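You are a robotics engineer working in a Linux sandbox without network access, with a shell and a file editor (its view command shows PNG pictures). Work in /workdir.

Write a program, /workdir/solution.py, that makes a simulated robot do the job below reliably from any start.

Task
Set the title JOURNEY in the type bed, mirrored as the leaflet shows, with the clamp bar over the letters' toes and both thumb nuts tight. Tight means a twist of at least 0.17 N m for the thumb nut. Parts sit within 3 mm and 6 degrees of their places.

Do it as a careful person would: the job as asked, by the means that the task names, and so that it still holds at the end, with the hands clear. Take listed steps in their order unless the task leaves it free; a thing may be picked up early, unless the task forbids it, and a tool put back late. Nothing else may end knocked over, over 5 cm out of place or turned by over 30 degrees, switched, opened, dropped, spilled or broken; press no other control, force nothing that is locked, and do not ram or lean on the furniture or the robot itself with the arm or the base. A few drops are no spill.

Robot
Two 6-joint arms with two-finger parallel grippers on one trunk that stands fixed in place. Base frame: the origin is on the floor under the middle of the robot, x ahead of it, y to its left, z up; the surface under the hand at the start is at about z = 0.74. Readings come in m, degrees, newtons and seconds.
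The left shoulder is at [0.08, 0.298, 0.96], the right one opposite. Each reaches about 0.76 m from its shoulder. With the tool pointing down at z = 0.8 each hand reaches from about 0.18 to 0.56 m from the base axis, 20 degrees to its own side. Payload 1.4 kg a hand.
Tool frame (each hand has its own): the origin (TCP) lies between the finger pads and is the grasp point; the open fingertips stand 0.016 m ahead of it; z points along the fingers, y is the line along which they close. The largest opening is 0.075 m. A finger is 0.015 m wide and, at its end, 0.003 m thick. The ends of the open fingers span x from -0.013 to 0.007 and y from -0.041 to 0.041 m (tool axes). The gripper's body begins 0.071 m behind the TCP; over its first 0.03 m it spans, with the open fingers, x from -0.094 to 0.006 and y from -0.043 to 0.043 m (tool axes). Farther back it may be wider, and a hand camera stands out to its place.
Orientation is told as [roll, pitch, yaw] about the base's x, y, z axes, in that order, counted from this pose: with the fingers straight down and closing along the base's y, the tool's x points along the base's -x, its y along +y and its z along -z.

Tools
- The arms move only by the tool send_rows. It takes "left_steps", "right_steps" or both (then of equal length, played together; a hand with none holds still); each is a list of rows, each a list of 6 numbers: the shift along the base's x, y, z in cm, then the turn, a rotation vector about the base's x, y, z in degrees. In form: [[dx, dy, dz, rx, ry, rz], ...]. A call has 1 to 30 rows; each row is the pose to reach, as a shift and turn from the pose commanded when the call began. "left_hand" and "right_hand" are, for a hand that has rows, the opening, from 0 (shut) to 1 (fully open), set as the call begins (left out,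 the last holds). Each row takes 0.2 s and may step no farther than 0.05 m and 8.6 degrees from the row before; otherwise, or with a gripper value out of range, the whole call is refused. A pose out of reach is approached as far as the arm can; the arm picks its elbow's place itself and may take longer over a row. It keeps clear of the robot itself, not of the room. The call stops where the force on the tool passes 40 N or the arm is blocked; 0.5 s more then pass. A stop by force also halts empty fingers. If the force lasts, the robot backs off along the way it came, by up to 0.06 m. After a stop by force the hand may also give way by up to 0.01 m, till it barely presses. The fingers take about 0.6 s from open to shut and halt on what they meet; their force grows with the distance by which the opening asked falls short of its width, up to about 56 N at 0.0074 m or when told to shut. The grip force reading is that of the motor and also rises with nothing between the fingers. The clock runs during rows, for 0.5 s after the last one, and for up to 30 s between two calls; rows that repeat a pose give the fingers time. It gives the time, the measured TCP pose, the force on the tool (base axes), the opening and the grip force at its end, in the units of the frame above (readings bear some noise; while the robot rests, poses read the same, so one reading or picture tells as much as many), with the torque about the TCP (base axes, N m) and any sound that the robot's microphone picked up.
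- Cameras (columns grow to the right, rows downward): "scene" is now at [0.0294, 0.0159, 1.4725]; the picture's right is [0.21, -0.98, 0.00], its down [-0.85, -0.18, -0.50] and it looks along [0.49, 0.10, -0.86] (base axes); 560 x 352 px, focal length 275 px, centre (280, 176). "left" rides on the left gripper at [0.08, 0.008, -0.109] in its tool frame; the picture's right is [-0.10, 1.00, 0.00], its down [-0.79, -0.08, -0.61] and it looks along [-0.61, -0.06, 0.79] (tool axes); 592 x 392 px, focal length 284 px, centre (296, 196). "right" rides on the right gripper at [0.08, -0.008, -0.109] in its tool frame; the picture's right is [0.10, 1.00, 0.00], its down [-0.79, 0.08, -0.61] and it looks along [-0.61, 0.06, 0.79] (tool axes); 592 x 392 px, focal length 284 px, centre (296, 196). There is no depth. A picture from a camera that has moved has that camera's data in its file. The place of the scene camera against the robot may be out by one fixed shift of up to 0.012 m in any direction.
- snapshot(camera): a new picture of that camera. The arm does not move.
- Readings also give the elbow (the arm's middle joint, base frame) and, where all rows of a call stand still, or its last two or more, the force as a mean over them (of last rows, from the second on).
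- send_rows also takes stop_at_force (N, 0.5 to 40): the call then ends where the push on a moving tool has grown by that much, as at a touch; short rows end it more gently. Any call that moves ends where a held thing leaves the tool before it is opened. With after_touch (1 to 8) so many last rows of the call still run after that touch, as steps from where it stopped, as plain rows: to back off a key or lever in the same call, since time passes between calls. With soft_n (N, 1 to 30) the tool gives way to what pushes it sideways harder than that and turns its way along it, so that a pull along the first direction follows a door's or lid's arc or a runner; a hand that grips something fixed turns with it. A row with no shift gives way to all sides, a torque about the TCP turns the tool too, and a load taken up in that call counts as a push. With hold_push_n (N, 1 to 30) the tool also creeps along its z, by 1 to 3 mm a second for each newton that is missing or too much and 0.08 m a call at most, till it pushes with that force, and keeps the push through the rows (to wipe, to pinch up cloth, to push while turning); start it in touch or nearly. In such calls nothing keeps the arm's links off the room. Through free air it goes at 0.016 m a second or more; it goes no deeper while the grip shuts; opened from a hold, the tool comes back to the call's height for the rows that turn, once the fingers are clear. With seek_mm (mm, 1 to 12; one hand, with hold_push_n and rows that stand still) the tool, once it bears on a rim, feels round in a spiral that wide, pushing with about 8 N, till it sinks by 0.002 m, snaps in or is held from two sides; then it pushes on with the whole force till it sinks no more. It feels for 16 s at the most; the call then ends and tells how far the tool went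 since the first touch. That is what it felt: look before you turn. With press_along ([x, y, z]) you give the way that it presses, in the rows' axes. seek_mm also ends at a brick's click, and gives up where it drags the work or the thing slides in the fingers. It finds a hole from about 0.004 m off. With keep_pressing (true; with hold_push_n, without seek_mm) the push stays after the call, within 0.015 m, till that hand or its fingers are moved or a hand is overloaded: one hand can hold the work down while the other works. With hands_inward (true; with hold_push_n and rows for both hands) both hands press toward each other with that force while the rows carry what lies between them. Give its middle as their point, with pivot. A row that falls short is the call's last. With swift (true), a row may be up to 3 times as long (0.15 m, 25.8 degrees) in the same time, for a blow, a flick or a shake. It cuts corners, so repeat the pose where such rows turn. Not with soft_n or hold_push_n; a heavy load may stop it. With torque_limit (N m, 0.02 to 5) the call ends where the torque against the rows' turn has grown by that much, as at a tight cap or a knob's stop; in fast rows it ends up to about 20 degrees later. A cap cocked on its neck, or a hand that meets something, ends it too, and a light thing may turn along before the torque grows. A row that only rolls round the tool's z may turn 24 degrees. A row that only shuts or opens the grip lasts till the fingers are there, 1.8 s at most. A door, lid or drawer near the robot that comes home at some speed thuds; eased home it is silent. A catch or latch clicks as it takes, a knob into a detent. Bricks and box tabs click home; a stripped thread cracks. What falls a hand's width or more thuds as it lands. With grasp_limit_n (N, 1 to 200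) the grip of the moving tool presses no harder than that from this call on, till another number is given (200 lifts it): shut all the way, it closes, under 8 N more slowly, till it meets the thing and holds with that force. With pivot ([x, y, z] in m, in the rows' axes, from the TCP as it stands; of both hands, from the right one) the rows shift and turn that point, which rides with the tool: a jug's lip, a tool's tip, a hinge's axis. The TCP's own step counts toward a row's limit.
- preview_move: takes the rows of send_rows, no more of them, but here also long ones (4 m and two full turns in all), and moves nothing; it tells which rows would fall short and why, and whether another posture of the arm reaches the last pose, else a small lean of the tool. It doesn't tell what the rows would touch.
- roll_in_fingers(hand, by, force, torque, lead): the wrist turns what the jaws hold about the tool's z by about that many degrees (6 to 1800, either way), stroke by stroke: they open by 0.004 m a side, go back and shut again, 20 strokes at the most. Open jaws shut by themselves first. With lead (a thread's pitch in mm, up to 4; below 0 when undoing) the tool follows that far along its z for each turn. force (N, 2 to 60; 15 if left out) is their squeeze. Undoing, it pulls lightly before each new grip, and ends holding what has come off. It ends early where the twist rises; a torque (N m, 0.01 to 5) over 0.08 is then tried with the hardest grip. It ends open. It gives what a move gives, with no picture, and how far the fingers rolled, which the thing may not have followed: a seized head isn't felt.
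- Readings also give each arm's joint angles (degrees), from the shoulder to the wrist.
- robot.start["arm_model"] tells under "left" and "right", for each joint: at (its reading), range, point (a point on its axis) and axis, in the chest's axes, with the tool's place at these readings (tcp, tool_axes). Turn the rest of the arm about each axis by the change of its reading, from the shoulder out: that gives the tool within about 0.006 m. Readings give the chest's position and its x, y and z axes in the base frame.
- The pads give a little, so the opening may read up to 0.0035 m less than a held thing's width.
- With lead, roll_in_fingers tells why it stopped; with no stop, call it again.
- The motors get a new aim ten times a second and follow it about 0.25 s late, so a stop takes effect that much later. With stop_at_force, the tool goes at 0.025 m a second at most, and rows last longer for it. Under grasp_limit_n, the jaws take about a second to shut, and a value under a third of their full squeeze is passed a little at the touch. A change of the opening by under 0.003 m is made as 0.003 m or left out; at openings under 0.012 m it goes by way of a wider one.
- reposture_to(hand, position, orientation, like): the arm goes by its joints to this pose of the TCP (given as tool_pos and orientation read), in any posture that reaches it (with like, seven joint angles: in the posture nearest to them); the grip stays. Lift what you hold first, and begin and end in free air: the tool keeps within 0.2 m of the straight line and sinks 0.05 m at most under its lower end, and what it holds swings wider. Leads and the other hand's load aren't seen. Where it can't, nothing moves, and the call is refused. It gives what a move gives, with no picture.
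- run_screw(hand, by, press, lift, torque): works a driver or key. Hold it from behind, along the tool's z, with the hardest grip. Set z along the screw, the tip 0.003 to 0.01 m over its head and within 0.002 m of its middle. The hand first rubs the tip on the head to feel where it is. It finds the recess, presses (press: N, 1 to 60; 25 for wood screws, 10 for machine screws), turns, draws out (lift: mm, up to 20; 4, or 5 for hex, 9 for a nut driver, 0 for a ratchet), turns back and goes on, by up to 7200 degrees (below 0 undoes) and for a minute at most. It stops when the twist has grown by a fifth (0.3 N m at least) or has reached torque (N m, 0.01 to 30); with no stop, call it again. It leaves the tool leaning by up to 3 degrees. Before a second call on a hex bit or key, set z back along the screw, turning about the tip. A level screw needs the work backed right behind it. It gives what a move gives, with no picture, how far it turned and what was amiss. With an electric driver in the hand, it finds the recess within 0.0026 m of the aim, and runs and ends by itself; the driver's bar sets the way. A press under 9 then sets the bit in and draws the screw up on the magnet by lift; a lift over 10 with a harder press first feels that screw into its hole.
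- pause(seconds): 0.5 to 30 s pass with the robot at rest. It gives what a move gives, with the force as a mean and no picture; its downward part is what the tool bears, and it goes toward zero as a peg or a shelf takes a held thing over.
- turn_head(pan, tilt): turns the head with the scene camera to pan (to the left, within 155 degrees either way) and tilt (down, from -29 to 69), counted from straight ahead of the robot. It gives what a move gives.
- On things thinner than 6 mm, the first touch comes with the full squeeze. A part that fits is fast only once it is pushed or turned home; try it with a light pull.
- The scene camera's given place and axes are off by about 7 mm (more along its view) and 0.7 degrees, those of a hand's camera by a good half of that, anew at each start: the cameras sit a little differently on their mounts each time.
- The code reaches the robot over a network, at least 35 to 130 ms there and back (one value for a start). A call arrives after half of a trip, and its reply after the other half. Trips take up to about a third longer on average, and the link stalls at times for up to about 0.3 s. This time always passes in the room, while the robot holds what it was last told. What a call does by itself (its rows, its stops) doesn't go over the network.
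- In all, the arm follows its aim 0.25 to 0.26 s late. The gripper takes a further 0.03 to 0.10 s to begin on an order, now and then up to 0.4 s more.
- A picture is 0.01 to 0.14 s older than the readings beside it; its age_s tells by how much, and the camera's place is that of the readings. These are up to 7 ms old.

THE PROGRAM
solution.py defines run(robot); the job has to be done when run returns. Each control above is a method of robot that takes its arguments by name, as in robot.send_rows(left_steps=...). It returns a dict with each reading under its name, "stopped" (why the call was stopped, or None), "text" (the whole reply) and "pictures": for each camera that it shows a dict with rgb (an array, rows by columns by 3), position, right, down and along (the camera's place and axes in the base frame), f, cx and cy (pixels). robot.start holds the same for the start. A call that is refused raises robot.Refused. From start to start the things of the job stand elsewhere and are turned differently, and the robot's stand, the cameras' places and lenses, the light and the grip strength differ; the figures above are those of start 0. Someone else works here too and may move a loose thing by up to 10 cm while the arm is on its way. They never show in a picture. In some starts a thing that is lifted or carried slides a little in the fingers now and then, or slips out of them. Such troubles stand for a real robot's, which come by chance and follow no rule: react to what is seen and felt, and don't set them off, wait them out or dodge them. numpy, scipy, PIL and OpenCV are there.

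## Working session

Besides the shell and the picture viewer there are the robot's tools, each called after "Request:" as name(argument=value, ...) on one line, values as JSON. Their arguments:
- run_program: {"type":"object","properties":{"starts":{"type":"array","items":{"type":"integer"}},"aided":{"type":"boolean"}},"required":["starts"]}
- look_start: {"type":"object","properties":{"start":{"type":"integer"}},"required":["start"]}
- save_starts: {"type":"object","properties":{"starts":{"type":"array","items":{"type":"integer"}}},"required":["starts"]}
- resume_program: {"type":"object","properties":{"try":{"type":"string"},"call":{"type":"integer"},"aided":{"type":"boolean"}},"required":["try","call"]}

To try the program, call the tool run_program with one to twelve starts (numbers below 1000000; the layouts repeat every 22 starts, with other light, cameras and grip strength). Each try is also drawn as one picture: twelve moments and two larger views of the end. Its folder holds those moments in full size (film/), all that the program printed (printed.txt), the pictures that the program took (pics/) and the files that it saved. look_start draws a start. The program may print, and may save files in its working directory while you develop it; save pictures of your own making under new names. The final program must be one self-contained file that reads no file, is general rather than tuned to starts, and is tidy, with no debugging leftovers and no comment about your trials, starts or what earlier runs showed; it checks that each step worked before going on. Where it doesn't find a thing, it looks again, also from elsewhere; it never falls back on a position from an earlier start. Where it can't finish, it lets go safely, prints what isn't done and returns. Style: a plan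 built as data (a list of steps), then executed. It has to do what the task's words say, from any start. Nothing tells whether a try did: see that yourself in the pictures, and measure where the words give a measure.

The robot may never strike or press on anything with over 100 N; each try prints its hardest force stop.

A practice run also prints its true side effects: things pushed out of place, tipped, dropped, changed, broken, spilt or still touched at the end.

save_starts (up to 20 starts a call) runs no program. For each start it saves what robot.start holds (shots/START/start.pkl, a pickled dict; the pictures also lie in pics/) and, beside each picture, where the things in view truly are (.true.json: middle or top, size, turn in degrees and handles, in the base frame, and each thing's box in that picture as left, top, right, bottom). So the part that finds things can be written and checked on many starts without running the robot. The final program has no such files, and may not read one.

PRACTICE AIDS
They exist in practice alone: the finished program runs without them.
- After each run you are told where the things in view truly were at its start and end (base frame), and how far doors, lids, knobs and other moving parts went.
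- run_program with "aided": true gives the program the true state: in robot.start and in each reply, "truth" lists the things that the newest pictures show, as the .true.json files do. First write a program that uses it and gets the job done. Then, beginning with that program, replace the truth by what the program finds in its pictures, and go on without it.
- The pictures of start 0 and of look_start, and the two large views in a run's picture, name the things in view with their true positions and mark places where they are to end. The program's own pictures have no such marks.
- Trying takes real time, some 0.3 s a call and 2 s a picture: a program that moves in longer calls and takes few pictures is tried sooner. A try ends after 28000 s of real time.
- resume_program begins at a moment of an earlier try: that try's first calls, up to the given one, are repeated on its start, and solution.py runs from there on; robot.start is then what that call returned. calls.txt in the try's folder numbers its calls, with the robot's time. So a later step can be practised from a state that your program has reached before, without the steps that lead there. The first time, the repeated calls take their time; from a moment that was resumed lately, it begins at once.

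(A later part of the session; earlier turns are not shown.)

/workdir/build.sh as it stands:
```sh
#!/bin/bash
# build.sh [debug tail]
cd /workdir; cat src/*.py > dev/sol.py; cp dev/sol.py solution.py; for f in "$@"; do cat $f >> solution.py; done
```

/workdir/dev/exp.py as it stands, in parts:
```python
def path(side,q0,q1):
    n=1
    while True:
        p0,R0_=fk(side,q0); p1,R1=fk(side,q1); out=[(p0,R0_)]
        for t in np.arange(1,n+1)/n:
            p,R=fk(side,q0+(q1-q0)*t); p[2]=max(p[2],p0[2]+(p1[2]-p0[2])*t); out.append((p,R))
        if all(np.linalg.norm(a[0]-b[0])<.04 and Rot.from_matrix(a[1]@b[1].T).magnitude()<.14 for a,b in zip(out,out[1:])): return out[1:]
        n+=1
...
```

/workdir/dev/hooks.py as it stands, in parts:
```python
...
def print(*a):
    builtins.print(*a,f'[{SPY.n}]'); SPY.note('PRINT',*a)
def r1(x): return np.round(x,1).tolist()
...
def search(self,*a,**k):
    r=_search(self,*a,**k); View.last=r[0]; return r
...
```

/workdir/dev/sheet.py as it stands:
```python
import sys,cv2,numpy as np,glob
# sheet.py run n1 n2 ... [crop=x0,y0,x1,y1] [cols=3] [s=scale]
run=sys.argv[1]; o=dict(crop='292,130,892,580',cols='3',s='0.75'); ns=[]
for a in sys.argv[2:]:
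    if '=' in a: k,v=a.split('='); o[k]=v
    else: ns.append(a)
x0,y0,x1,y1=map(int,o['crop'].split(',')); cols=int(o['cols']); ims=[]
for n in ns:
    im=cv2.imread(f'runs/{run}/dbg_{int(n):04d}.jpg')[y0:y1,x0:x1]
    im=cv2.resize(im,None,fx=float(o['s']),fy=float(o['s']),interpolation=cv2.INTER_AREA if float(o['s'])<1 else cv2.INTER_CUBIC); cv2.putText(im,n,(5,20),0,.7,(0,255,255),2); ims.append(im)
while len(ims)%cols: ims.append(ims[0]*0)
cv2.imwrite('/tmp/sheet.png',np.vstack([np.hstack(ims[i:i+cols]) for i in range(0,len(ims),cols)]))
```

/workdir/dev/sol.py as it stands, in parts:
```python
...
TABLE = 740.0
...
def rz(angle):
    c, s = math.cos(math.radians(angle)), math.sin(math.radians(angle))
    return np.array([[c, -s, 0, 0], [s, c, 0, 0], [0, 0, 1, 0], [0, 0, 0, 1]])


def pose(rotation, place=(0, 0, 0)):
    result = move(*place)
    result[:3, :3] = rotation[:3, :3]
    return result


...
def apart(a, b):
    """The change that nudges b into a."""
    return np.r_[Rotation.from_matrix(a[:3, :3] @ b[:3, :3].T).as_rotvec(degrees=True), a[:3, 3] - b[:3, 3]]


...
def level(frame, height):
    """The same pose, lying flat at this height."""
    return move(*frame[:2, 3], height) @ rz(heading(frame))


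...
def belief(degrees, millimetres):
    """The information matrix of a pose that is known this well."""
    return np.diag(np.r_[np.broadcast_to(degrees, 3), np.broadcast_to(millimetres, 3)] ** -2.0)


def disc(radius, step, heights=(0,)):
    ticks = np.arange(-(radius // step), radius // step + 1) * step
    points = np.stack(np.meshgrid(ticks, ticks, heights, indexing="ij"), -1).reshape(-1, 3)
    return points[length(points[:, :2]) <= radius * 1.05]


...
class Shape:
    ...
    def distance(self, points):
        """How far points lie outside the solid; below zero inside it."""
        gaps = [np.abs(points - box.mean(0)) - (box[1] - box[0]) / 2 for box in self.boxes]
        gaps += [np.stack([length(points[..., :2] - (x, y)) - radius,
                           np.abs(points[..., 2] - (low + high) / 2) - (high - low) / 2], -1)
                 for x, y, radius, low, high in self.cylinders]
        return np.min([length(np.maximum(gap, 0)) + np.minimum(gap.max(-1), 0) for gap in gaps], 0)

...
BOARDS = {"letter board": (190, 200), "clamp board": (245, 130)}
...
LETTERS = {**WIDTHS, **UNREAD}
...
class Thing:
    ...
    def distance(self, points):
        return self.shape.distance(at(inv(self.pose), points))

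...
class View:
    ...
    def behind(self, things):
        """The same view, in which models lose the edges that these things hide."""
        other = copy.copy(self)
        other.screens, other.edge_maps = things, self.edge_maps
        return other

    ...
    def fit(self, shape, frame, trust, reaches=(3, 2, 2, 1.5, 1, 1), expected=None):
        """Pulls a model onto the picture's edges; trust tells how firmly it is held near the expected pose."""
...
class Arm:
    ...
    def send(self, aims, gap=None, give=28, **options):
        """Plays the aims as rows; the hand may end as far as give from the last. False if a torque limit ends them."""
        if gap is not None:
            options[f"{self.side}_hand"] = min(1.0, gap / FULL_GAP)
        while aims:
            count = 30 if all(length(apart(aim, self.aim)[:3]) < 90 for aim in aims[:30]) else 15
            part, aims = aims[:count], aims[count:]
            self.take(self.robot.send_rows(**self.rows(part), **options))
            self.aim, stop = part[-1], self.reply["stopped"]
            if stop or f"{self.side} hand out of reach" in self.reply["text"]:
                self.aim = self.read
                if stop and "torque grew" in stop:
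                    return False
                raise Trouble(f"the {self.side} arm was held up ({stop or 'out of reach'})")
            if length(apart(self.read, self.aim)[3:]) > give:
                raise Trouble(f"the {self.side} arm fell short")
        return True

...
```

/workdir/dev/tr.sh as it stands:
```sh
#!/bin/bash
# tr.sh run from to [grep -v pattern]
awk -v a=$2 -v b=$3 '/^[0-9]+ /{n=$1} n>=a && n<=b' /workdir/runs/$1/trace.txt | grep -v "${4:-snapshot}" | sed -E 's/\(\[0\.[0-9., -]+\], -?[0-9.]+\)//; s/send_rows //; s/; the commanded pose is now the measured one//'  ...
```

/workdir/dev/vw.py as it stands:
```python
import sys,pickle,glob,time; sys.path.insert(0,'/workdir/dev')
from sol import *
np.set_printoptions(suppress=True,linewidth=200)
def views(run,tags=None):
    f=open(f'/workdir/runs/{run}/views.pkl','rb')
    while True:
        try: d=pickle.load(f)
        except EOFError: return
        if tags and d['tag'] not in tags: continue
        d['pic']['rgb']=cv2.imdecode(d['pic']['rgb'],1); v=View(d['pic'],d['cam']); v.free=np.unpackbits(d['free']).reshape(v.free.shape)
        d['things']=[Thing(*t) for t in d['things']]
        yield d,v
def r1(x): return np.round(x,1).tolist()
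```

```bash
cd /workdir && grep -n "PRINT\|STEP" runs/025_start71/trace.txt | cut -c1-160 | tail -40; W=170 dev/tr.sh 025_start71 555 672 'snapshot\|reach miss\|^[0-9]* right_steps\|^[0-9]* [0-9]*r'
```

```text
1:   # STEP 0 find the type bed
43:   # STEP 1 find the parts
74:   # STEP 2 draw the bed within reach
84:   # PRINT Trying to draw the bed within reach: the type bed isn't where it was.
89:   # STEP 2 draw the bed within reach
96:   # PRINT Trying to draw the bed within reach: the type bed isn't where it was.
101:   # STEP 2 draw the bed within reach
108:   # PRINT Trying to draw the bed within reach: the type bed isn't where it was.
113:   # STEP 2 draw the bed within reach
120:   # PRINT Trying to draw the bed within reach: the type bed isn't where it was.
125:   # STEP 2 draw the bed within reach
153:   # STEP 3 set the J
196:   # STEP 4 set the O
231:   # STEP 5 set the U
320:   # STEP 6 set the R
356:   # STEP 7 set the Y
389:   # STEP 8 set the E
457:   # STEP 9 set the N
521:   # STEP 10 check the row
534:   # STEP 11 lay the clamp bar
580:   # STEP 12 check the row under the bar
592:   # STEP 13 put on the first nut
607:   # PRINT Trying to put on the first nut: the right arm was held up (stopped in row 5 (right hand): the held thing left the tool; the commanded pose is now
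614:   # STEP 13 put on the first nut
664:   # STEP 14 tighten the first nut
792:   # STEP 15 put on the second nut
919:   # PRINT Trying to put on the second nut: the nut doesn't go onto the studs.
931:   # STEP 15 put on the second nut
996:   # PRINT Trying to put on the second nut: not in place: second nut.
1001:   # STEP 15 put on the second nut
1070:   # PRINT Trying to put on the second nut: the nut is not to be seen.
1075:   # STEP 15 put on the second nut
1136:   # PRINT Trying to put on the second nut: the nut is not to be seen.
1141:   # STEP 15 put on the second nut
1206:   # PRINT Trying to put on the second nut: the nut is not to be seen.
1211:   # STEP 15 put on the second nut
1272:   # PRINT Trying to put on the second nut: the nut is not to be seen.
1277:   # PRINT Not done: put on the second nut; tighten the second nut; check the whole; take the hands away
555 3r[0.0, 0.0, 0.0, 0.0, 0.0, 0.0] grasp_limit_n=25 right_hand=0.0 [0.4612, -0.3319, 0.7644] [-3.0, 0.5, 0.4] 0.0238 
556 4r[0.0, 0.0, 3.6, 0.0, 0.0, 0.0] [0.4589, -0.3314, 0.7935] [2.9, -0.2, -1.4] 0.0238 
   # load nut 0.81 change [0.0, 0.5, -0.0, -1.9, 0.2, 3.1] gap 23.8 z 778.0 [0.46, -0.33, 0.785]
558 12r[-8.17, 19.6, 2.57, -0.43, -2.1, 62.61] [0.3775, -0.1362, 0.8225] [0.3, -0.7, 0.3] 0.0236 
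559 2r[-0.0, -0.0, -0.49, 0.0, 0.0, 0.0] [0.3788, -0.1362, 0.8205] [-2.6, -1.3, 0.7] 0.0236 
560 2r[-0.02, -0.05, -0.24, -0.22, -0.05, -0.18] [0.3791, -0.1358, 0.8179] [0.3, -0.6, -0.1] 0.0236 
   # load nut 0.75 change [0.0, -1.1, 0.0, -0.5, 0.1, 0.6] gap 23.6 z 802.3 [0.38, -0.137, 0.811]
   # bed True 0.6 [346.5, -45.0, 738.5] 101.73 0.17  ('load in bed', [-1.1, 1.2, 90.4, -100.3, -15.4, 54.8])
562 3r[-0.03, -0.11, -1.17, -0.26, 1.41, -0.39] [0.3766, -0.1388, 0.8046] [-1.2, 0.0, -0.7] 0.0236 
563 2r[0.15, 0.13, 0.11, 0.23, 0.0, 0.0] [0.3794, -0.1371, 0.8054] [-0.4, -0.8, -1.3] 0.0236 
   # load nut 0.75 change [-0.0, 0.0, -0.0, 0.1, -0.0, -0.2] gap 23.6 z 790.0 [0.38, -0.137, 0.799]
   # bed True 0.6 [347.2, -46.0, 738.5] 101.48 0.15  ('load in bed', [-0.1, 0.1, 90.2, -100.4, -14.8, 42.4])
565 2r[-0.02, -0.07, -0.17, -0.03, 0.07, -0.11] [0.3798, -0.1375, 0.805] [0.0, 0.5, -0.4] 0.0236 
566 2r[-0.05, -0.04, -0.14, -0.03, 0.07, -0.11] [0.3796, -0.1376, 0.8034] [0.1, 0.6, 0.2] 0.0236 
567 2r[-0.03, -0.03, -0.03, -0.05, 0.14, -0.11] [0.3786, -0.138, 0.8029] [-0.8, 0.0, 0.0] 0.0236 
568 6r[-0.0, -0.0, -1.0, 0.0, 0.0, 0.0] [0.3791, -0.1382, 0.7933] [-0.6, -0.7, -0.5] 0.0236 
   # held [0.1, -0.1, 89.9, -101.4, -14.2, 30.3] lag [-0.1, 0.3, -0.5, -0.5, -0.5, -2.6]
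569 1r[0.05, 0.05, 0.11, 0.14, -0.26, 0.46] [0.3792, -0.138, 0.7934] [-0.7, -0.4, -0.4] 0.0236 
570 29r[-0.0, -0.0, -0.9, 0.0, 0.0, 0.0] [0.3798, -0.1364, 0.7914] [-0.2, 1.1, 3.4] 0.0236 
   # held [0.0, -0.0, -89.6, -99.7, -15.4, 28.4] lag [-0.0, 0.1, -0.5, -0.7, -1.8, -8.6]
571 1r[0.07, 0.18, 0.96, 0.03, -0.1, 0.5] [0.3784, -0.1366, 0.7921] [0.3, 0.5, -1.0] 0.0236 
572 3r[-1.08, -0.22, 0.0, 0.0, 0.0, 0.0] [0.3704, -0.1387, 0.7917] [0.7, 0.1, 0.4] 0.0236 
   # held [0.0, -0.0, -89.1, -100.1, -5.7, 28.7] lag [0.0, -0.0, -0.5, -1.4, 0.1, 0.7]
573 5r[2.16, 0.44, -0.01, 0.0, 0.0, 0.0] [0.391, -0.1333, 0.7927] [-0.4, -0.7, -1.1] 0.0236 
   # held [-0.2, -0.2, -89.1, -99.0, -27.0, 29.8] lag [-0.1, 0.3, -0.5, -0.4, -0.9, -0.3]
574 3r[-1.08, -0.22, 0.0, 0.0, 0.0, 0.0] [0.3803, -0.1374, 0.7906] [1.4, 0.0, 0.3] 0.0236 
   # held [0.2, 0.2, -89.2, -100.8, -15.5, 27.6] lag [0.1, -0.2, -0.4, -0.5, 1.0, 1.8]
   # caught False
575 3r[0.06, -0.1, 1.42, -0.05, 0.19, 0.4] [0.3785, -0.137, 0.8042] [-2.7, -2.3, 0.4] 0.0236 
   # load nut 0.73 change [-0.0, 0.2, -0.0, 0.1, -0.0, -0.3] gap 23.6 z 789.1 [0.38, -0.138, 0.798]
   # bed True 0.6 [345.4, -45.0, 737.4] 101.84 0.11  ('load in bed', [0.7, -0.7, 91.0, -101.6, -14.4, 42.7])
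577 2r[-0.04, 0.01, -0.18, 0.13, -0.59, -0.71] [0.3795, -0.1374, 0.8027] [0.9, 1.2, -0.7] 0.0236 
578 2r[-0.11, 0.04, -0.08, -0.1, -0.0, -0.29] [0.3784, -0.1371, 0.803] [-0.7, -0.8, -0.7] 0.0236 
579 2r[-0.04, 0.02, -0.1, -0.07, -0.14, -0.01] [0.3796, -0.1369, 0.8023] [0.5, 0.2, -0.2] 0.0236 
580 2r[-0.12, 0.01, -0.05, -0.05, 0.08, -0.01] [0.3775, -0.137, 0.801] [1.0, -0.8, -0.8] 0.0236 
581 6r[-0.0, -0.0, -1.0, 0.0, 0.0, 0.0] [0.3782, -0.1365, 0.794] [-1.0, -0.8, -0.6] 0.0236 
   # held [-0.1, -0.4, -89.9, -101.0, -14.8, 32.4] lag [-0.4, 0.1, -0.7, -1.0, -0.0, -1.5]
582 1r[0.1, 0.0, 0.0, 0.39, -0.1, 0.72] [0.3782, -0.137, 0.7936] [0.9, -1.1, -0.6] 0.0236 
583 29r[-0.0, -0.0, -0.9, 0.0, 0.0, 0.0] [0.3792, -0.1337, 0.7914] [0.7, 1.7, 4.4] 0.0236 
   # held [0.1, -0.7, -89.4, -98.2, -16.5, 29.8] lag [-0.4, -0.0, -0.5, -1.0, -2.8, -7.9]
584 1r[0.1, 0.28, 0.89, 0.41, 0.01, 0.5] [0.3779, -0.1332, 0.7919] [1.3, 0.1, 0.2] 0.0236 
585 3r[-1.08, -0.23, 0.0, 0.0, 0.0, 0.0] [0.3687, -0.1362, 0.7918] [2.4, 1.5, -1.9] 0.0236 
   # held [0.4, -0.6, -88.8, -98.4, -5.6, 30.1] lag [-0.0, -0.2, -0.6, -0.3, 0.2, 0.6]
586 5r[2.15, 0.45, -0.0, 0.0, 0.0, 0.0] [0.3905, -0.1305, 0.7933] [-0.9, 1.0, -0.8] 0.0236 
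   # held [0.2, -1.0, -88.9, -97.4, -28.2, 31.8] lag [-0.2, 0.1, -0.5, -0.5, -0.9, -0.9]
587 3r[-1.08, -0.23, 0.0, 0.0, 0.0, 0.0] [0.3804, -0.1336, 0.7918] [2.8, 0.5, -0.2] 0.0236 
   # held [0.2, -0.8, -88.9, -98.3, -17.6, 30.2] lag [-0.1, -0.0, -0.5, -1.2, -0.1, 0.6]
   # caught False
588 3r[0.13, 0.01, 1.54, 0.1, 0.03, 0.5] [0.3788, -0.1352, 0.8047] [-0.6, -0.6, -0.9] 0.0236 
   # load nut 0.75 change [-0.1, -0.1, -0.0, -0.1, -0.0, -0.1] gap 23.6 z 789.6 [0.38, -0.135, 0.798]
   # bed True 0.61 [346.5, -45.9, 738.2] 101.65 0.14  ('load in bed', [-0.4, -0.7, 91.6, -98.4, -14.7, 42.4])
590 2r[-0.01, -0.18, -0.16, -0.45, -0.24, -1.13] [0.3796, -0.1349, 0.8046] [0.6, 0.3, -0.1] 0.0236 
591 2r[-0.06, -0.2, -0.16, -0.44, 0.27, -0.64] [0.3787, -0.1357, 0.8048] [0.9, 0.0, -0.5] 0.0236 
592 2r[-0.0, -0.15, -0.17, -0.17, 0.06, -0.29] [0.38, -0.1374, 0.8043] [0.1, 0.3, 0.0] 0.0236 
593 2r[-0.09, -0.03, -0.14, -0.0, 0.25, 0.06] [0.3786, -0.1381, 0.8031] [-0.3, -0.1, 0.0] 0.0236 
594 2r[0.01, 0.02, -0.05, 0.04, 0.11, 0.13] [0.3784, -0.1382, 0.802] [-1.1, -0.1, -0.7] 0.0236 
595 7r[-0.0, -0.0, -1.0, 0.0, 0.0, 0.0] [0.3798, -0.1379, 0.7933] [0.2, -0.5, -0.5] 0.0236 
   # held [0.1, -0.1, 89.9, -101.6, -15.3, 31.0] lag [-0.2, -0.1, -0.5, -0.9, -1.0, -2.3]
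596 1r[0.09, 0.1, 0.08, 0.18, 0.05, 0.47] [0.38, -0.1379, 0.7929] [0.3, -0.6, 0.6] 0.0236 
597 30r[-0.0, -0.0, -0.45, 0.0, 0.0, 0.0] [0.3799, -0.1341, 0.7913] [1.4, 1.4, 3.2] 0.0236 
598 2r[-0.0, -0.0, -0.45, 0.0, 0.0, 0.0] [0.38, -0.134, 0.7911] [0.2, 2.1, 5.2] 0.0236 
   # held [0.5, -0.3, -89.7, -97.6, -16.4, 28.7] lag [-0.5, -0.0, -0.4, -0.2, -3.9, -8.3]
599 1r[0.02, 0.39, 0.93, 0.51, 0.03, 0.4] [0.3787, -0.134, 0.7918] [-0.3, 0.6, -1.3] 0.0236 
600 3r[-1.08, -0.22, 0.0, 0.0, 0.0, 0.0] [0.37, -0.1365, 0.7915] [1.6, 0.3, 0.0] 0.0236 
   # held [0.6, -0.3, -89.2, -97.9, -6.0, 29.1] lag [-0.1, -0.1, -0.5, -0.8, 0.3, 0.6]
601 5r[2.15, 0.44, -0.01, 0.0, 0.0, 0.0] [0.3909, -0.1312, 0.7926] [-0.9, 0.2, -1.5] 0.0236 
   # held [0.4, -0.5, -89.2, -97.0, -27.6, 30.3] lag [-0.1, 0.2, -0.5, -0.1, -0.6, -0.5]
602 3r[-1.08, -0.22, 0.0, 0.0, 0.0, 0.0] [0.3808, -0.1349, 0.7918] [1.7, 0.4, -0.4] 0.0236 
   # held [0.7, -0.2, -89.1, -98.6, -16.8, 29.5] lag [-0.0, -0.2, -0.6, -0.8, 0.9, 0.3]
   # caught False
603 3r[0.09, -0.09, 1.57, 0.04, 0.22, 0.6] [0.3797, -0.1361, 0.8039] [0.2, 0.3, -0.7] 0.0236 
604 2r[-0.07, -0.12, 0.1, -0.19, -0.68, -0.85] [0.3797, -0.137, 0.8071] [1.5, 0.8, -0.9] 0.0236 
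   # load nut 0.75 change [0.0, 0.0, 0.0, -0.1, -0.0, 0.0] gap 23.6 z 792.0 [0.38, -0.138, 0.801]
   # bed True 0.6 [347.1, -45.6, 738.6] 101.65 0.15  ('load in bed', [-0.6, -0.1, 90.7, -100.7, -14.9, 44.4])
606 2r[-0.03, -0.03, -0.3, -0.35, 0.13, -0.5] [0.3797, -0.1372, 0.8072] [-0.3, -0.6, -0.1] 0.0236 
607 2r[-0.03, -0.02, -0.31, -0.11, 0.05, -0.29] [0.3804, -0.137, 0.8048] [-0.8, -0.2, -0.5] 0.0236 
608 2r[-0.08, -0.03, -0.14, -0.22, 0.17, -0.08] [0.3793, -0.1368, 0.8026] [-0.7, -0.8, -0.6] 0.0236 
609 2r[-0.01, -0.05, 0.01, 0.01, -0.13, 0.2] [0.3794, -0.1371, 0.8026] [-0.2, -0.7, -0.6] 0.0236 
610 6r[-0.0, -0.0, -1.0, 0.0, 0.0, 0.0] [0.3796, -0.1372, 0.7936] [-0.4, 0.3, 0.1] 0.0236 
   # held [0.0, -0.1, 89.6, -101.1, -14.7, 30.8] lag [-0.3, -0.1, -0.2, -1.0, -0.1, -2.3]
611 1r[0.1, 0.01, 0.08, 0.34, 0.11, 0.23] [0.3805, -0.1374, 0.7934] [-0.2, 0.0, 0.3] 0.0236 
612 30r[0.18, 0.98, -0.0, 0.0, 0.0, 0.0] [0.3833, -0.1277, 0.7916] [1.4, 0.8, 0.3] 0.0236 
613 6r[-0.18, -0.98, -0.9, 0.0, 0.0, 0.0] [0.3797, -0.1338, 0.7911] [-0.1, 0.5, 5.4] 0.0236 
   # held [0.4, -0.3, -89.9, -97.6, -15.6, 28.3] lag [-0.4, -0.1, -0.5, -0.1, -3.4, -8.0]
614 1r[0.01, 0.34, 0.9, 0.39, 0.1, 0.5] [0.3785, -0.1343, 0.7919] [-0.1, 0.5, -0.8] 0.0236 
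615 3r[-1.08, -0.22, 0.0, 0.0, 0.0, 0.0] [0.3696, -0.1362, 0.7915] [0.5, 0.2, -0.2] 0.0236 
   # held [0.6, -0.2, -89.4, -97.8, -5.1, 28.7] lag [-0.1, -0.1, -0.5, -0.7, 0.2, 0.6]
616 5r[2.15, 0.44, -0.0, 0.0, 0.0, 0.0] [0.3906, -0.1313, 0.7925] [0.2, 0.2, -0.1] 0.0236 
   # held [0.3, -0.7, -89.5, -97.3, -26.8, 29.8] lag [-0.3, 0.3, -0.4, -0.1, -0.3, -0.4]
617 3r[-1.08, -0.22, 0.0, 0.0, 0.0, 0.0] [0.3805, -0.1347, 0.7913] [1.4, 0.2, 0.7] 0.0236 
   # held [0.6, -0.4, -89.4, -98.5, -16.1, 28.6] lag [-0.2, -0.1, -0.5, -0.8, 0.9, 0.8]
   # caught False
618 3r[0.09, -0.09, 1.52, 0.19, 0.05, 0.5] [0.3791, -0.1354, 0.8035] [0.6, 0.4, -1.3] 0.0234 
   # PRINT Trying to put on the second nut: the nut doesn't go onto the studs.
619 pause seconds=0.5 [0.3792, -0.1354, 0.8035] [0.6, 0.4, -1.4] 0.0234 
620 1r[0.02, 0.11, 0.01, 0.08, -0.06, -0.1] [0.2212, 0.5324, 0.9498] [0.7, -0.3, -0.8] 0.0362 
621 pause seconds=0.5 [0.3792, -0.1354, 0.8035] [-0.2, 0.1, -0.2] 0.0234 
622 1r[-0.14, -0.07, -0.38, -0.11, 0.39, 0.5] [0.3791, -0.1356, 0.8033] [0.0, 0.7, -0.8] 0.0234 
623 3r[-0.0, -0.02, 1.87, 0.0, -0.0, 0.4] [0.3777, -0.1374, 0.8184] [-0.1, 0.4, -1.3] 0.0234 
624 7r[-4.81, -8.84, 0.0, -0.32, -1.13, 0.48] [0.3312, -0.2232, 0.8209] [1.2, 1.0, -1.2] 0.0234 
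625 4r[-0.02, -0.01, -3.6, 0.0, -0.0, -0.0] [0.3311, -0.2237, 0.7884] [-0.1, 0.8, 0.1] 0.0234 
626 5r[-0.03, -0.03, -2.17, -0.41, -0.12, -0.32] [0.3318, -0.2241, 0.766] [0.2, 0.0, 0.7] 0.0234 
627 3r[0.0, 0.0, 0.0, 0.0, 0.0, 0.0] right_hand=0.459 [0.331, -0.2242, 0.7653] [-0.5, -0.4, -0.6] 0.0343 
628 5r[0.08, 0.03, 4.58, 0.41, -0.1, 0.44] [0.3291, -0.2251, 0.8085] [0.0, -0.4, -1.6] 0.0343 
   # STEP 15 put on the second nut
   # plan nut [332.0, -228.0, 751.0] w 25.0 tilt 0 grip [0.0, 0.0, 23.0] [0.0, 0.0, -1.0] drop None
629 4r[0.18, 0.08, 0.17, 0.13, -0.17, -0.09] right_hand=0.48 [0.3323, -0.2238, 0.8116] [0.0, -0.9, -0.1] 0.0343 
630 2r[-0.0, -0.0, -0.4, -0.0, 0.0, 0.0] [0.3348, -0.2232, 0.81] [-0.1, 0.1, 0.4] 0.0343 
   # look nut:0.69@[330, -230, 744]/0
632 7r[-0.43, -0.2, -3.19, -0.25, 0.4, -0.49] [0.3304, -0.2255, 0.7792] [-1.1, 0.2, 0.1] 0.0343 
633 5r[0.0, 0.03, -2.31, 0.14, -0.21, 0.11] [0.3303, -0.2251, 0.7557] [-0.2, 0.1, -0.3] 0.0343 
634 3r[0.0, 0.0, 0.0, 0.0, 0.0, 0.0] grasp_limit_n=25 right_hand=0.0 [0.3301, -0.2251, 0.7554] [1.1, 0.0, 1.6] 0.0238 
635 4r[0.0, 0.0, 3.6, 0.0, 0.0, 0.0] [0.3265, -0.2258, 0.7888] [-0.1, -0.4, -1.0] 0.0238 
   # load nut 0.74 change [0.1, 0.2, -0.0, -3.0, 0.2, 3.1] gap 23.8 z 773.7 [0.329, -0.227, 0.782]
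637 7r[4.97, 8.73, 3.3, 0.12, 0.16, -1.63] [0.379, -0.1378, 0.8224] [-1.1, 0.1, -0.4] 0.0238 
638 2r[-0.0, -0.0, -0.54, 0.0, 0.0, 0.0] [0.3793, -0.1378, 0.8177] [-0.1, -0.3, -0.2] 0.0238 
   # load nut 0.73 change [0.0, -0.3, 0.0, -0.5, 0.0, 0.7] gap 23.8 z 802.0 [0.381, -0.139, 0.811]
   # bed True 0.62 [346.5, -44.6, 738.3] 101.71 0.12  ('load in bed', [-0.5, 0.2, 90.6, -102.6, -15.9, 54.6])
640 3r[-0.18, 0.1, -1.16, -0.25, 0.41, -0.65] [0.3776, -0.1374, 0.8062] [0.9, 0.2, -0.1] 0.0238 
   # load nut 0.68 change [-0.0, 0.6, -0.0, 0.1, 0.0, -0.2] gap 23.8 z 790.6 [0.38, -0.139, 0.8]
   # bed True 0.61 [346.2, -44.5, 738.2] 101.78 0.19  ('load in bed', [0.5, -0.3, 89.7, -102.2, -14.1, 43.4])
642 2r[-0.02, 0.05, -0.24, 0.18, -0.35, 0.23] [0.3788, -0.1376, 0.804] [1.2, 0.8, -0.5] 0.0238 
643 2r[-0.1, 0.07, -0.08, -0.05, -0.05, 0.3] [0.3758, -0.1372, 0.8016] [0.2, -0.3, -0.3] 0.0238 
644 2r[0.11, 0.04, 0.09, 0.06, -0.17, 0.02] [0.3756, -0.1375, 0.8021] [0.3, 0.1, -1.2] 0.0238 
645 2r[0.12, 0.06, 0.05, 0.06, -0.17, 0.02] [0.3774, -0.1363, 0.8033] [-0.3, -0.1, -0.7] 0.0238 
646 6r[-0.0, -0.0, -1.0, 0.0, 0.0, 0.0] [0.379, -0.1346, 0.7943] [-0.6, 0.2, 0.2] 0.0238 
   # held [-0.2, -0.4, -89.9, -99.6, -16.6, 31.5] lag [-0.3, 0.2, -0.3, -1.2, 0.1, -1.0]
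647 1r[0.12, -0.01, -0.05, 0.26, -0.16, 0.3] [0.3794, -0.1348, 0.7938] [-0.4, -1.1, 0.4] 0.0238 
648 29r[-0.0, -0.0, -0.9, 0.0, 0.0, 0.0] [0.3804, -0.1323, 0.7912] [-0.1, 0.7, 3.8] 0.0238 
   # held [-0.0, -0.5, -89.4, -97.5, -18.4, 28.4] lag [-0.2, -0.1, -0.5, -1.4, -2.3, -7.4]
649 4r[0.15, 0.24, 2.34, 0.19, 0.05, 0.5] [0.3787, -0.1336, 0.804] [-0.6, -0.3, -1.8] 0.0238 
650 2r[-0.09, -0.21, 0.13, -0.21, -0.24, -0.69] [0.379, -0.1342, 0.8071] [0.7, 0.2, -1.1] 0.0238 
651 2r[-0.11, -0.17, -0.09, -0.16, 0.35, -0.4] [0.3778, -0.1364, 0.8067] [-0.2, 0.3, -0.3] 0.0238 
   # load nut 0.75 change [0.1, -1.0, 0.0, -0.4, 0.0, 0.4] gap 23.8 z 790.7 [0.379, -0.136, 0.8]
   # bed True 0.63 [347.4, -45.9, 738.7] 101.56 0.21  ('load in bed', [-0.9, 0.9, 90.4, -99.4, -14.9, 43.0])
653 2r[0.02, -0.13, -0.21, -0.2, 0.77, -0.26] [0.3785, -0.1372, 0.8068] [-0.2, -0.1, -0.1] 0.0238 
654 2r[-0.03, -0.07, -0.21, -0.14, 0.57, -0.05] [0.3782, -0.1383, 0.8041] [-1.2, 0.1, -0.8] 0.0238 
655 7r[-0.0, -0.0, -1.0, 0.0, 0.0, 0.0] [0.3786, -0.1384, 0.7948] [0.0, 0.0, -0.1] 0.0238 
   # held [0.2, -0.0, 90.0, -101.6, -14.7, 31.0] lag [-0.1, 0.1, -0.6, -0.3, 0.3, -1.4]
656 1r[0.03, -0.03, -0.01, 0.05, -0.08, 0.59] [0.3788, -0.1384, 0.7943] [-1.8, -0.2, 0.0] 0.0238 
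657 29r[-0.0, -0.0, -0.9, 0.0, 0.0, 0.0] [0.3784, -0.1369, 0.7911] [0.6, -0.1, 3.7] 0.0238 
   # held [0.2, 0.2, -89.4, -100.0, -14.8, 27.4] lag [-0.1, -0.1, -0.6, 0.2, -1.5, -6.8]
658 1r[-0.02, 0.15, 0.48, 0.07, 0.12, 0.6] [0.3777, -0.136, 0.7919] [0.6, 0.3, -0.7] 0.0238 
659 3r[0.0, 0.0, 0.0, 0.0, 0.0, 0.0] right_hand=0.464 [0.3779, -0.1368, 0.791] [-1.5, -0.4, 0.0] 0.0349 
660 5r[0.06, 0.03, 4.69, -0.03, 0.1, 0.5] [0.3785, -0.1367, 0.8335] [1.9, 1.2, 0.4] 0.0349 
   # bed True 0.63 [346.9, -46.0, 738.7] 101.56 0.06  
   # part second nut [0.7, 0.5, 0.0, 0.9, -0.4, -3.3] 0.42
662 5r[1.93, 1.51, -1.0, 0.27, -1.32, 7.36] [0.3987, -0.1223, 0.8271] [-0.7, -0.6, 0.4] 0.0349 
   # bed True 0.62 [346.1, -44.7, 738.9] 101.72 0.16  
   # part second nut [-2.0, -1.0, 0.0, 1.1, 0.3, 2.3] 0.42
664 15r[-4.35, -0.13, -1.1, -16.14, -1.99, 91.35] [0.3541, -0.1231, 0.8145] [0.5, -0.5, 0.9] 0.0349 
665 5r[-1.39, 0.97, -0.24, -7.88, 0.65, 27.32] [0.3415, -0.113, 0.8122] [0.6, 0.3, 0.4] 0.0349 
   # bed True 0.75 [346.5, -45.8, 739.2] 101.96 0.07  
   # part second nut [-0.8, 1.2, 0.0, 0.4, 1.1, 9.2] 0.35
   # PRINT Trying to put on the second nut: not in place: second nut.
667 pause seconds=0.5 [0.341, -0.1138, 0.8124] [-0.5, 0.7, 0.0] 0.0349 
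668 1r[0.03, 0.08, 0.01, 0.0, -0.0, 0.1] [0.2212, 0.5335, 0.9501] [0.0, -0.7, -0.7] 0.0362 
669 pause seconds=0.5 [0.341, -0.1137, 0.8124] [0.6, 1.2, -0.4] 0.0349 
670 1r[0.01, -0.06, -0.02, -0.17, 0.51, 0.1] [0.3407, -0.1138, 0.8123] [-0.8, -1.4, 0.1] 0.0349 
   # STEP 15 put on the second nut
   # plan nut [381.5, -141.9, 778.3] w 25.0 tilt 0 grip [0.0, 0.0, 23.0] [0.0, 0.0, -1.0] drop None
671 9r[4.11, -2.05, 2.16, 17.02, 10.67, -37.8] right_hand=0.48 [0.3833, -0.1338, 0.8352] [-0.2, -0.5, 0.6] 0.0349 
   # look 
```

```bash
cd /workdir && ./build.sh dev/hooks.py /tmp/opt.py; cat > /tmp/bz.py <<'E'
import sys; sys.path.insert(0,'/workdir/dev')
from vw import *
run=sys.argv[1]; every=int(sys.argv[2])
for i,(d,v) in enumerate(views(run,['bed'])):
    if i%every: continue
    bed=d['things'][0]; scr=[t for t in d['things'][1:] if t.name not in BOARDS and bed.distance(t.middle)<60]
    vv=v.behind(scr)
    f0=vv.fit(bed.shape,bed.pose,belief((0.15,0.15,2),(5,5,1)),(1,))
    t0=time.time()
    fs=vv.search(bed.shape,[level(bed.pose,TABLE+z)@rz(t) for t in (-1,0,1) for z in (-8,-4,0,4,8)],disc(8,2),belief((1,1,2),(5,5,5)),4,(4,3,2,2,1.5,1,1))
    f=fs[0]
    side='L' if any(t.name in LETTERS for t in d['things'][-1:]) else '?'
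    print(d['n'],r1(v.eye),'old',round(f0.score,2),round(f0.evidence),round(bed.pose[2,3],1),'new',round(f.score,2),round(f.evidence),r1(apart(f.pose,level(bed.pose,TABLE))))
E
OMP_NUM_THREADS=1 python3 /tmp/bz.py 025_start71 3
```

```text
68 [477.2, -106.8, 935.8] old 0.33 -85 740.0 new 0.58 234 [-0.5, 0.1, -0.2, -0.8, -1.1, 0.6]
78 [372.0, -90.4, 981.3] old 0.7 671 740.4 new 0.71 680 [0.4, -0.1, 0.1, 0.1, -0.1, 0.3]
92 [474.6, -108.1, 933.8] old 0.16 -324 740.2 new 0.58 230 [-0.6, 0.3, 0.5, -2.6, 1.1, -0.0]
121 [262.6, -76.0, 1002.8] old 0.69 586 738.7 new 0.69 589 [0.1, 0.3, 0.0, -0.0, -0.0, -1.2]
148 [310.9, 99.0, 925.6] old 0.75 531 738.6 new 0.75 534 [0.5, -0.5, -0.0, 0.1, -0.1, -1.4]
224 [324.3, 52.6, 916.2] old 0.76 355 738.9 new 0.78 371 [0.3, 0.8, 0.1, -0.2, 0.2, -0.8]
255 [324.2, 34.8, 925.5] old 0.75 391 740.1 new 0.76 402 [0.8, 0.1, 0.0, 0.2, -1.2, 0.2]
307 [331.5, 26.9, 904.5] old 0.75 274 739.4 new 0.75 280 [0.2, -0.1, -0.0, 0.1, -0.4, -0.7]
318 [323.0, 28.5, 910.6] old 0.77 323 739.7 new 0.78 331 [0.5, 0.0, 0.0, 0.1, -0.6, -0.2]
360 [319.9, 42.8, 909.4] old 0.78 331 739.3 new 0.79 339 [0.3, 0.5, 0.0, 0.0, -0.4, -0.5]
381 [274.6, -69.8, 924.1] old 0.69 435 739.7 new 0.69 433 [0.0, 0.3, 0.0, -0.1, -0.1, -0.4]
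421 [250.2, 52.6, 929.6] old 0.63 325 739.3 new 0.63 337 [0.1, 0.4, 0.1, -0.1, 0.0, -0.4]
441 [425.4, 36.0, 945.7] old 0.83 438 738.5 new 0.83 447 [0.1, -1.7, 0.1, 1.2, -0.2, 0.4]
564 [297.9, -168.0, 922.2] old 0.6 267 738.5 new 0.62 281 [-0.6, 0.4, -0.1, -0.1, -0.2, -1.5]
605 [297.9, -169.7, 923.3] old 0.6 262 738.6 new 0.61 286 [-0.8, 0.3, -0.2, -0.1, -0.3, -1.4]
652 [294.6, -168.4, 922.0] old 0.63 309 738.7 new 0.64 331 [-0.7, 0.5, -0.1, -0.2, -0.2, -1.1]
666 [382.6, -140.5, 953.1] old 0.76 314 739.2 new 0.76 318 [-0.1, 0.5, 0.0, -0.1, -0.1, -0.7]
```

```bash
cd /workdir && grep -h "load nut" runs/025_start7[0-2]/trace.txt runs/022_start44/trace.txt | cut -c1-140 | awk 'NR%3==1'; python3 dev/sheet.py 025_start71 564 631 661 663 666 672 crop=400,150,800,520 s=1.2
```

```text
   # load nut 0.9 change [0.1, 0.5, -0.0, -1.0, -0.0, 0.1] gap 24.1 z 786.2 [0.403, -0.304, 0.788]
   # load nut 0.88 change [0.0, 0.8, -0.0, -1.2, -0.0, -0.6] gap 23.4 z 787.6 [0.461, -0.3, 0.79]
   # load nut 0.88 change [-0.0, -0.7, 0.0, -0.0, 0.1, -0.2] gap 23.4 z 793.1 [0.245, 0.132, 0.79]
   # load nut 0.88 change [0.1, 0.1, -0.0, -1.3, 0.2, -1.6] gap 24.1 z 787.5 [0.446, -0.383, 0.789]
   # load nut 0.82 change [-0.0, -0.2, 0.0, -0.2, -0.1, 0.2] gap 22.6 z 790.6 [0.337, 0.059, 0.792]
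   # load nut 0.75 change [-0.0, 0.0, -0.0, 0.1, -0.0, -0.2] gap 23.6 z 790.0 [0.38, -0.137, 0.799]
   # load nut 0.75 change [0.0, 0.0, 0.0, -0.1, -0.0, 0.0] gap 23.6 z 792.0 [0.38, -0.138, 0.801]
   # load nut 0.68 change [-0.0, 0.6, -0.0, 0.1, 0.0, -0.2] gap 23.8 z 790.6 [0.38, -0.139, 0.8]
   # load nut 0.9 change [-0.0, -0.0, 0.0, 0.3, -0.0, -0.4] gap 24.0 z 802.7 [0.317, -0.099, 0.803]
   # load nut 0.86 change [0.0, -0.1, -0.0, 0.1, -0.1, -0.2] gap 23.8 z 803.1 [0.368, -0.064, 0.804]
   # load nut 0.91 change [0.0, -0.2, 0.0, -2.4, 0.1, -0.6] gap 24.1 z 782.6 [0.521, -0.17, 0.786]
   # load nut 0.83 change [0.0, 0.1, -0.0, 0.5, -0.0, -0.8] gap 24.1 z 792.1 [0.283, 0.12, 0.789]
   # load nut 0.94 change [0.0, 1.0, -0.0, -0.9, 0.1, 0.0] gap 24.1 z 778.4 [0.336, -0.167, 0.78]
   # load nut 0.75 change [-0.0, 0.0, 0.0, -0.1, -0.0, 0.1] gap 24.1 z 792.3 [0.284, 0.121, 0.789]
   # load nut 0.85 change [-0.0, 0.2, 0.0, 0.0, 0.0, 0.0] gap 24.1 z 805.3 [0.282, 0.12, 0.803]
   # load nut 0.79 change [-0.0, 0.7, 0.0, -0.4, 0.1, 0.5] gap 23.9 z 792.1 [0.283, 0.119, 0.789]
   # load nut 0.78 change [-0.0, -0.6, 0.0, -0.2, -0.0, 0.0] gap 23.9 z 791.3 [0.284, 0.12, 0.789]
```

View /tmp/sheet.png

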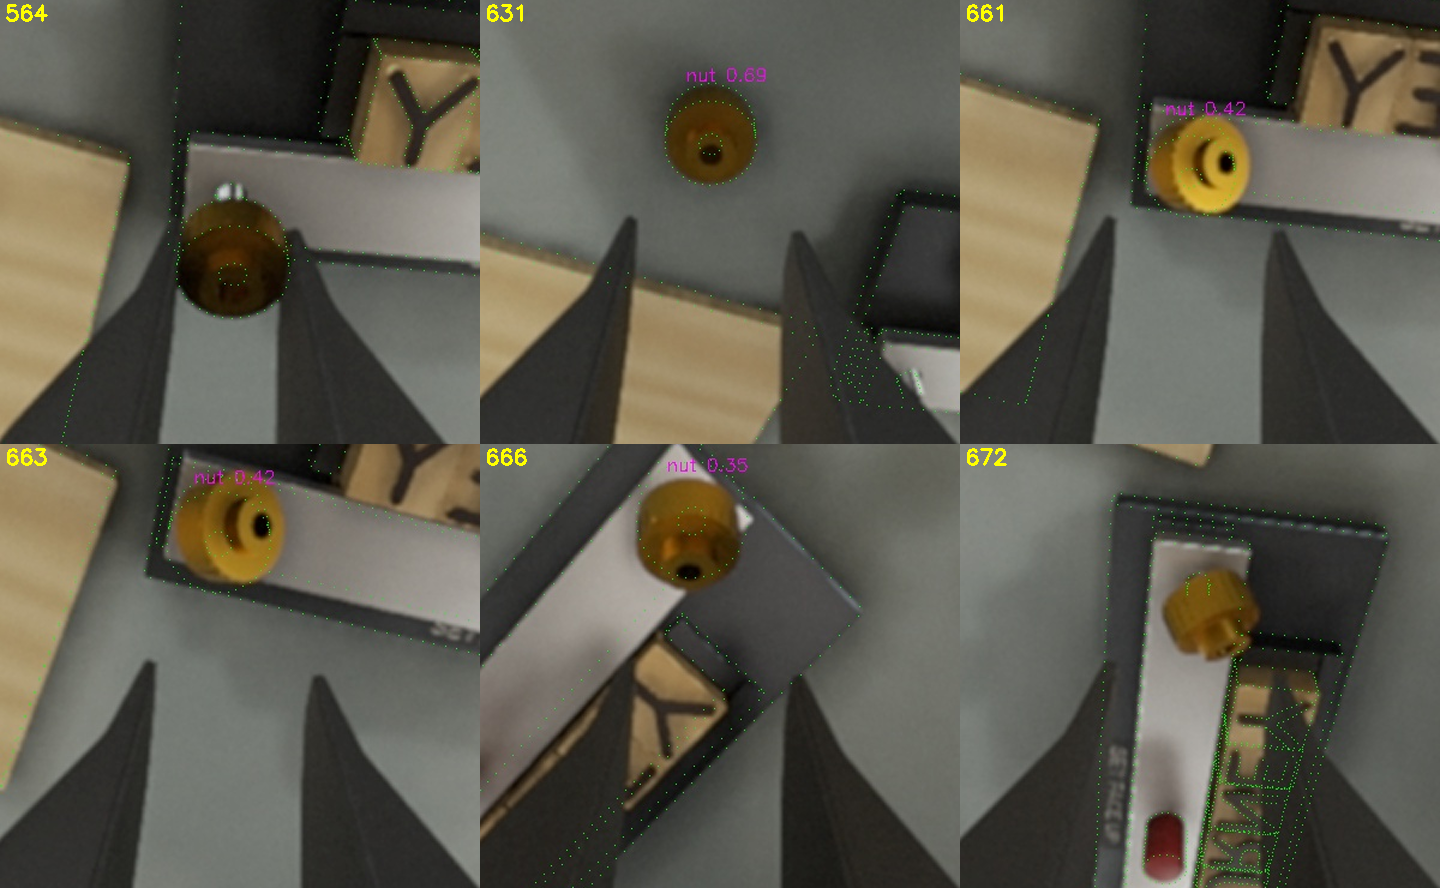

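```bash
cd /workdir && grep -n "PRINT\|STEP" runs/025_start67/trace.txt | cut -c1-140 | sed -n 8,16p; awk '/STEP 8/{f=1} f&&c++<32' runs/025_start67/trace.txt | grep -v snapshot | sed -E 's/send_rows //' | cut -c1-170; grep -B4 -A1 "body" runs/025_start73/trace.txt | head -12 | cut -c1-420
```

```text
380:   # STEP 7 set the Y
425:   # STEP 8 set the E
469:   # STEP 9 set the N
518:   # PRINT Trying to set the N: the left arm fell short.
530:   # STEP 9 set the N
555:   # PRINT Trying to set the N: the left arm fell short.
567:   # STEP 9 set the N
594:   # PRINT Trying to set the N: the left arm fell short.
606:   # STEP 9 set the N
   # STEP 8 set the E
   # plan E [561.3, 88.4, 759.8] w 26.0 tilt 30 grip [10.5, -0.0, 28.4] [-0.5, 0.0, -0.9] drop None
307 12r[14.52, 16.52, -0.87, 4.43, -13.01, 58.85] left_hand=0.493 [0.5249, 0.0771, 0.8149] [1.1, -1.2, -0.4] 0.0363 
   # look E:0.96@[562, 92, 760]/0
309 6r[1.08, 1.4, -2.34, -0.15, 0.69, -0.77] [0.5359, 0.0907, 0.7917] [-0.1, -0.1, -0.1] 0.0363 
   # reach miss [0.2, -0.5, -0.0, 0.2, -0.4, 0.3] lag [-0.3, 0.6, -0.0, 2.1, 2.6, -3.7]
310 5r[0.73, 0.78, -1.94, -0.28, 0.55, 0.04] [0.5432, 0.0988, 0.7728] [-1.6, 0.7, 1.1] 0.0363 
   # reach miss [-0.1, 0.3, 0.0, 0.1, 0.4, 0.5] lag [-0.2, 0.3, -0.1, 2.0, 2.3, -4.3]
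311 3r[0.0, 0.0, 0.0, 0.0, 0.0, 0.0] grasp_limit_n=25 left_hand=0.0 [0.5431, 0.0984, 0.7725] [-0.6, -0.7, 1.9] 0.0252 
312 4r[0.0, 0.0, 3.6, 0.0, 0.0, 0.0] [0.5425, 0.0987, 0.8057] [-0.8, 0.0, 0.2] 0.0252 
   # load E 0.88 change [-0.1, 0.9, 0.2, 0.1, 0.0, 0.1] gap 25.2 z 792.9 [0.541, 0.101, 0.792]
314 11r[-17.48, -18.14, 1.43, -2.17, -0.02, -58.93] [0.3635, -0.0708, 0.8106] [-0.4, 1.8, -1.1] 0.0252 
315 2r[0.68, -0.94, -0.44, -1.95, -0.57, -0.12] [0.3768, -0.0931, 0.821] [0.0, 0.0, 0.8] 0.0252 
316 5r[-0.65, 1.29, -1.48, 2.5, 1.62, 0.04] [0.3693, -0.08, 0.8035] [-0.8, -0.3, -0.3] 0.0252 
317 2r[0.07, -0.02, 0.19, -0.17, -0.31, 0.07] [0.3693, -0.0799, 0.803] [-0.1, -0.8, 1.2] 0.0252 
318 2r[0.07, -0.02, 0.22, -0.17, -0.31, 0.07] [0.3693, -0.0792, 0.8032] [1.0, -1.4, -0.6] 0.0252 
319 2r[0.07, -0.07, 0.21, -0.25, -0.14, 0.07] [0.3692, -0.0791, 0.8042] [0.5, -0.9, -0.2] 0.0252 
320 2r[0.08, -0.08, 0.14, -0.33, -0.19, 0.04] [0.3703, -0.0799, 0.8061] [0.3, -1.0, -0.3] 0.0252 
   # reach miss [-0.2, 0.0, 0.2, -0.0, 0.3, -0.1] lag [1.7, 0.7, 0.1, -3.5, 10.7, -7.1]
   # load E 0.86 change [0.0, 0.1, 0.1, 0.0, 0.1, -0.1] gap 25.2 z 796.8 [0.371, -0.093, 0.795]
   # bed True 0.77 [356.7, -81.2, 740.3] 164.36 0.24 ([0.341, -0.076, 0.758], 166.0) ('load in bed', [0.2, 0.0, -0.1, -34.0, 12.8, 45.2])
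322 2r[0.21, -0.05, -0.08, 0.12, -0.01, 0.09] [0.3728, -0.0811, 0.8088] [-2.3, 1.4, -0.1] 0.0252 
323 2r[0.03, 0.03, -0.27, 0.22, 0.11, 0.05] [0.3736, -0.0818, 0.8083] [0.1, 0.8, -0.2] 0.0252 
324 2r[-0.03, 0.08, -0.23, 0.31, 0.23, 0.02] [0.3731, -0.0805, 0.8055] [-0.4, 0.4, 0.0] 0.0252 
   # reach miss [-0.1, -0.0, 0.0, -0.1, 0.2, 0.6] lag [2.3, 1.0, 0.1, -4.2, 11.8, -12.4]
   # load E 0.87 change [0.0, -0.0, 0.1, -0.1, 0.0, 0.1] gap 25.2 z 796.2 [0.374, -0.094, 0.795]
   # bed True 0.77 [357.0, -81.1, 740.4] 164.4 0.23 ([0.341, -0.076, 0.758], 166.0) ('load in bed', [0.0, 0.0, -0.1, -36.8, 12.8, 44.4])
326 5r[0.01, 0.02, -1.93, 0.06, 0.03, 0.11] [0.3746, -0.081, 0.7872] [0.5, 0.2, 0.2] 0.0252 
   # look E:0.96@[306, 168, 752]/1
320 send_rows 5r[0.65, 0.01, -2.19, 0.27, 0.4, 0.97] [0.2924, 0.1558, 0.792] [0.1, -1.1, 1.1] 0.037 
321 send_rows 2r[0.05, -0.1, 0.0, -0.0, 0.06, -0.03] [0.2933, 0.155, 0.7904] [-0.6, 0.9, 0.4] 0.037 
   # reach miss [0.1, -0.1, -0.1, 0.2, 0.6, -1.6] lag [-0.1, 0.1, 0.1, 0.1, -1.1, 0.6]
322 send_rows 5r[0.73, -0.04, -1.91, -0.09, 0.06, 0.12] [0.297, 0.154, 0.7815] [-0.6, -0.1, 0.2] 0.037 left hand out of reach, approached as far as the arm can: row 3 (row 3: the arm would meet the robot's body; short by 0.003 m and 0.0 degrees)
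   # PRINT Trying to set the E: the left arm was held up (out of reach).
--
331 snapshot camera=left 
   # look E:0.98@[307, 169, 752]/1
332 send_rows 5r[0.67, 0.21, -2.19, 0.09, -0.1, 0.03] [0.2926, 0.1553, 0.7916] [0.0, 0.2, -0.3] 0.037 
   # reach miss [0.3, 0.1, -0.0, -1.2, -0.5, -0.6] lag [-0.0, -0.2, -0.0, -0.5, 1.0, 0.2]
333 send_rows 5r[0.87, 0.06, -2.01, -0.28, -0.14, -0.01] [0.2967, 0.1557, 0.7822] [-0.3, 0.2, 0.5] 0.037 left hand out of reach, approached as far as the arm can: row 3 (row 3: the arm would meet the robot's body; short by 0.006 m and 0.0 degrees)
```

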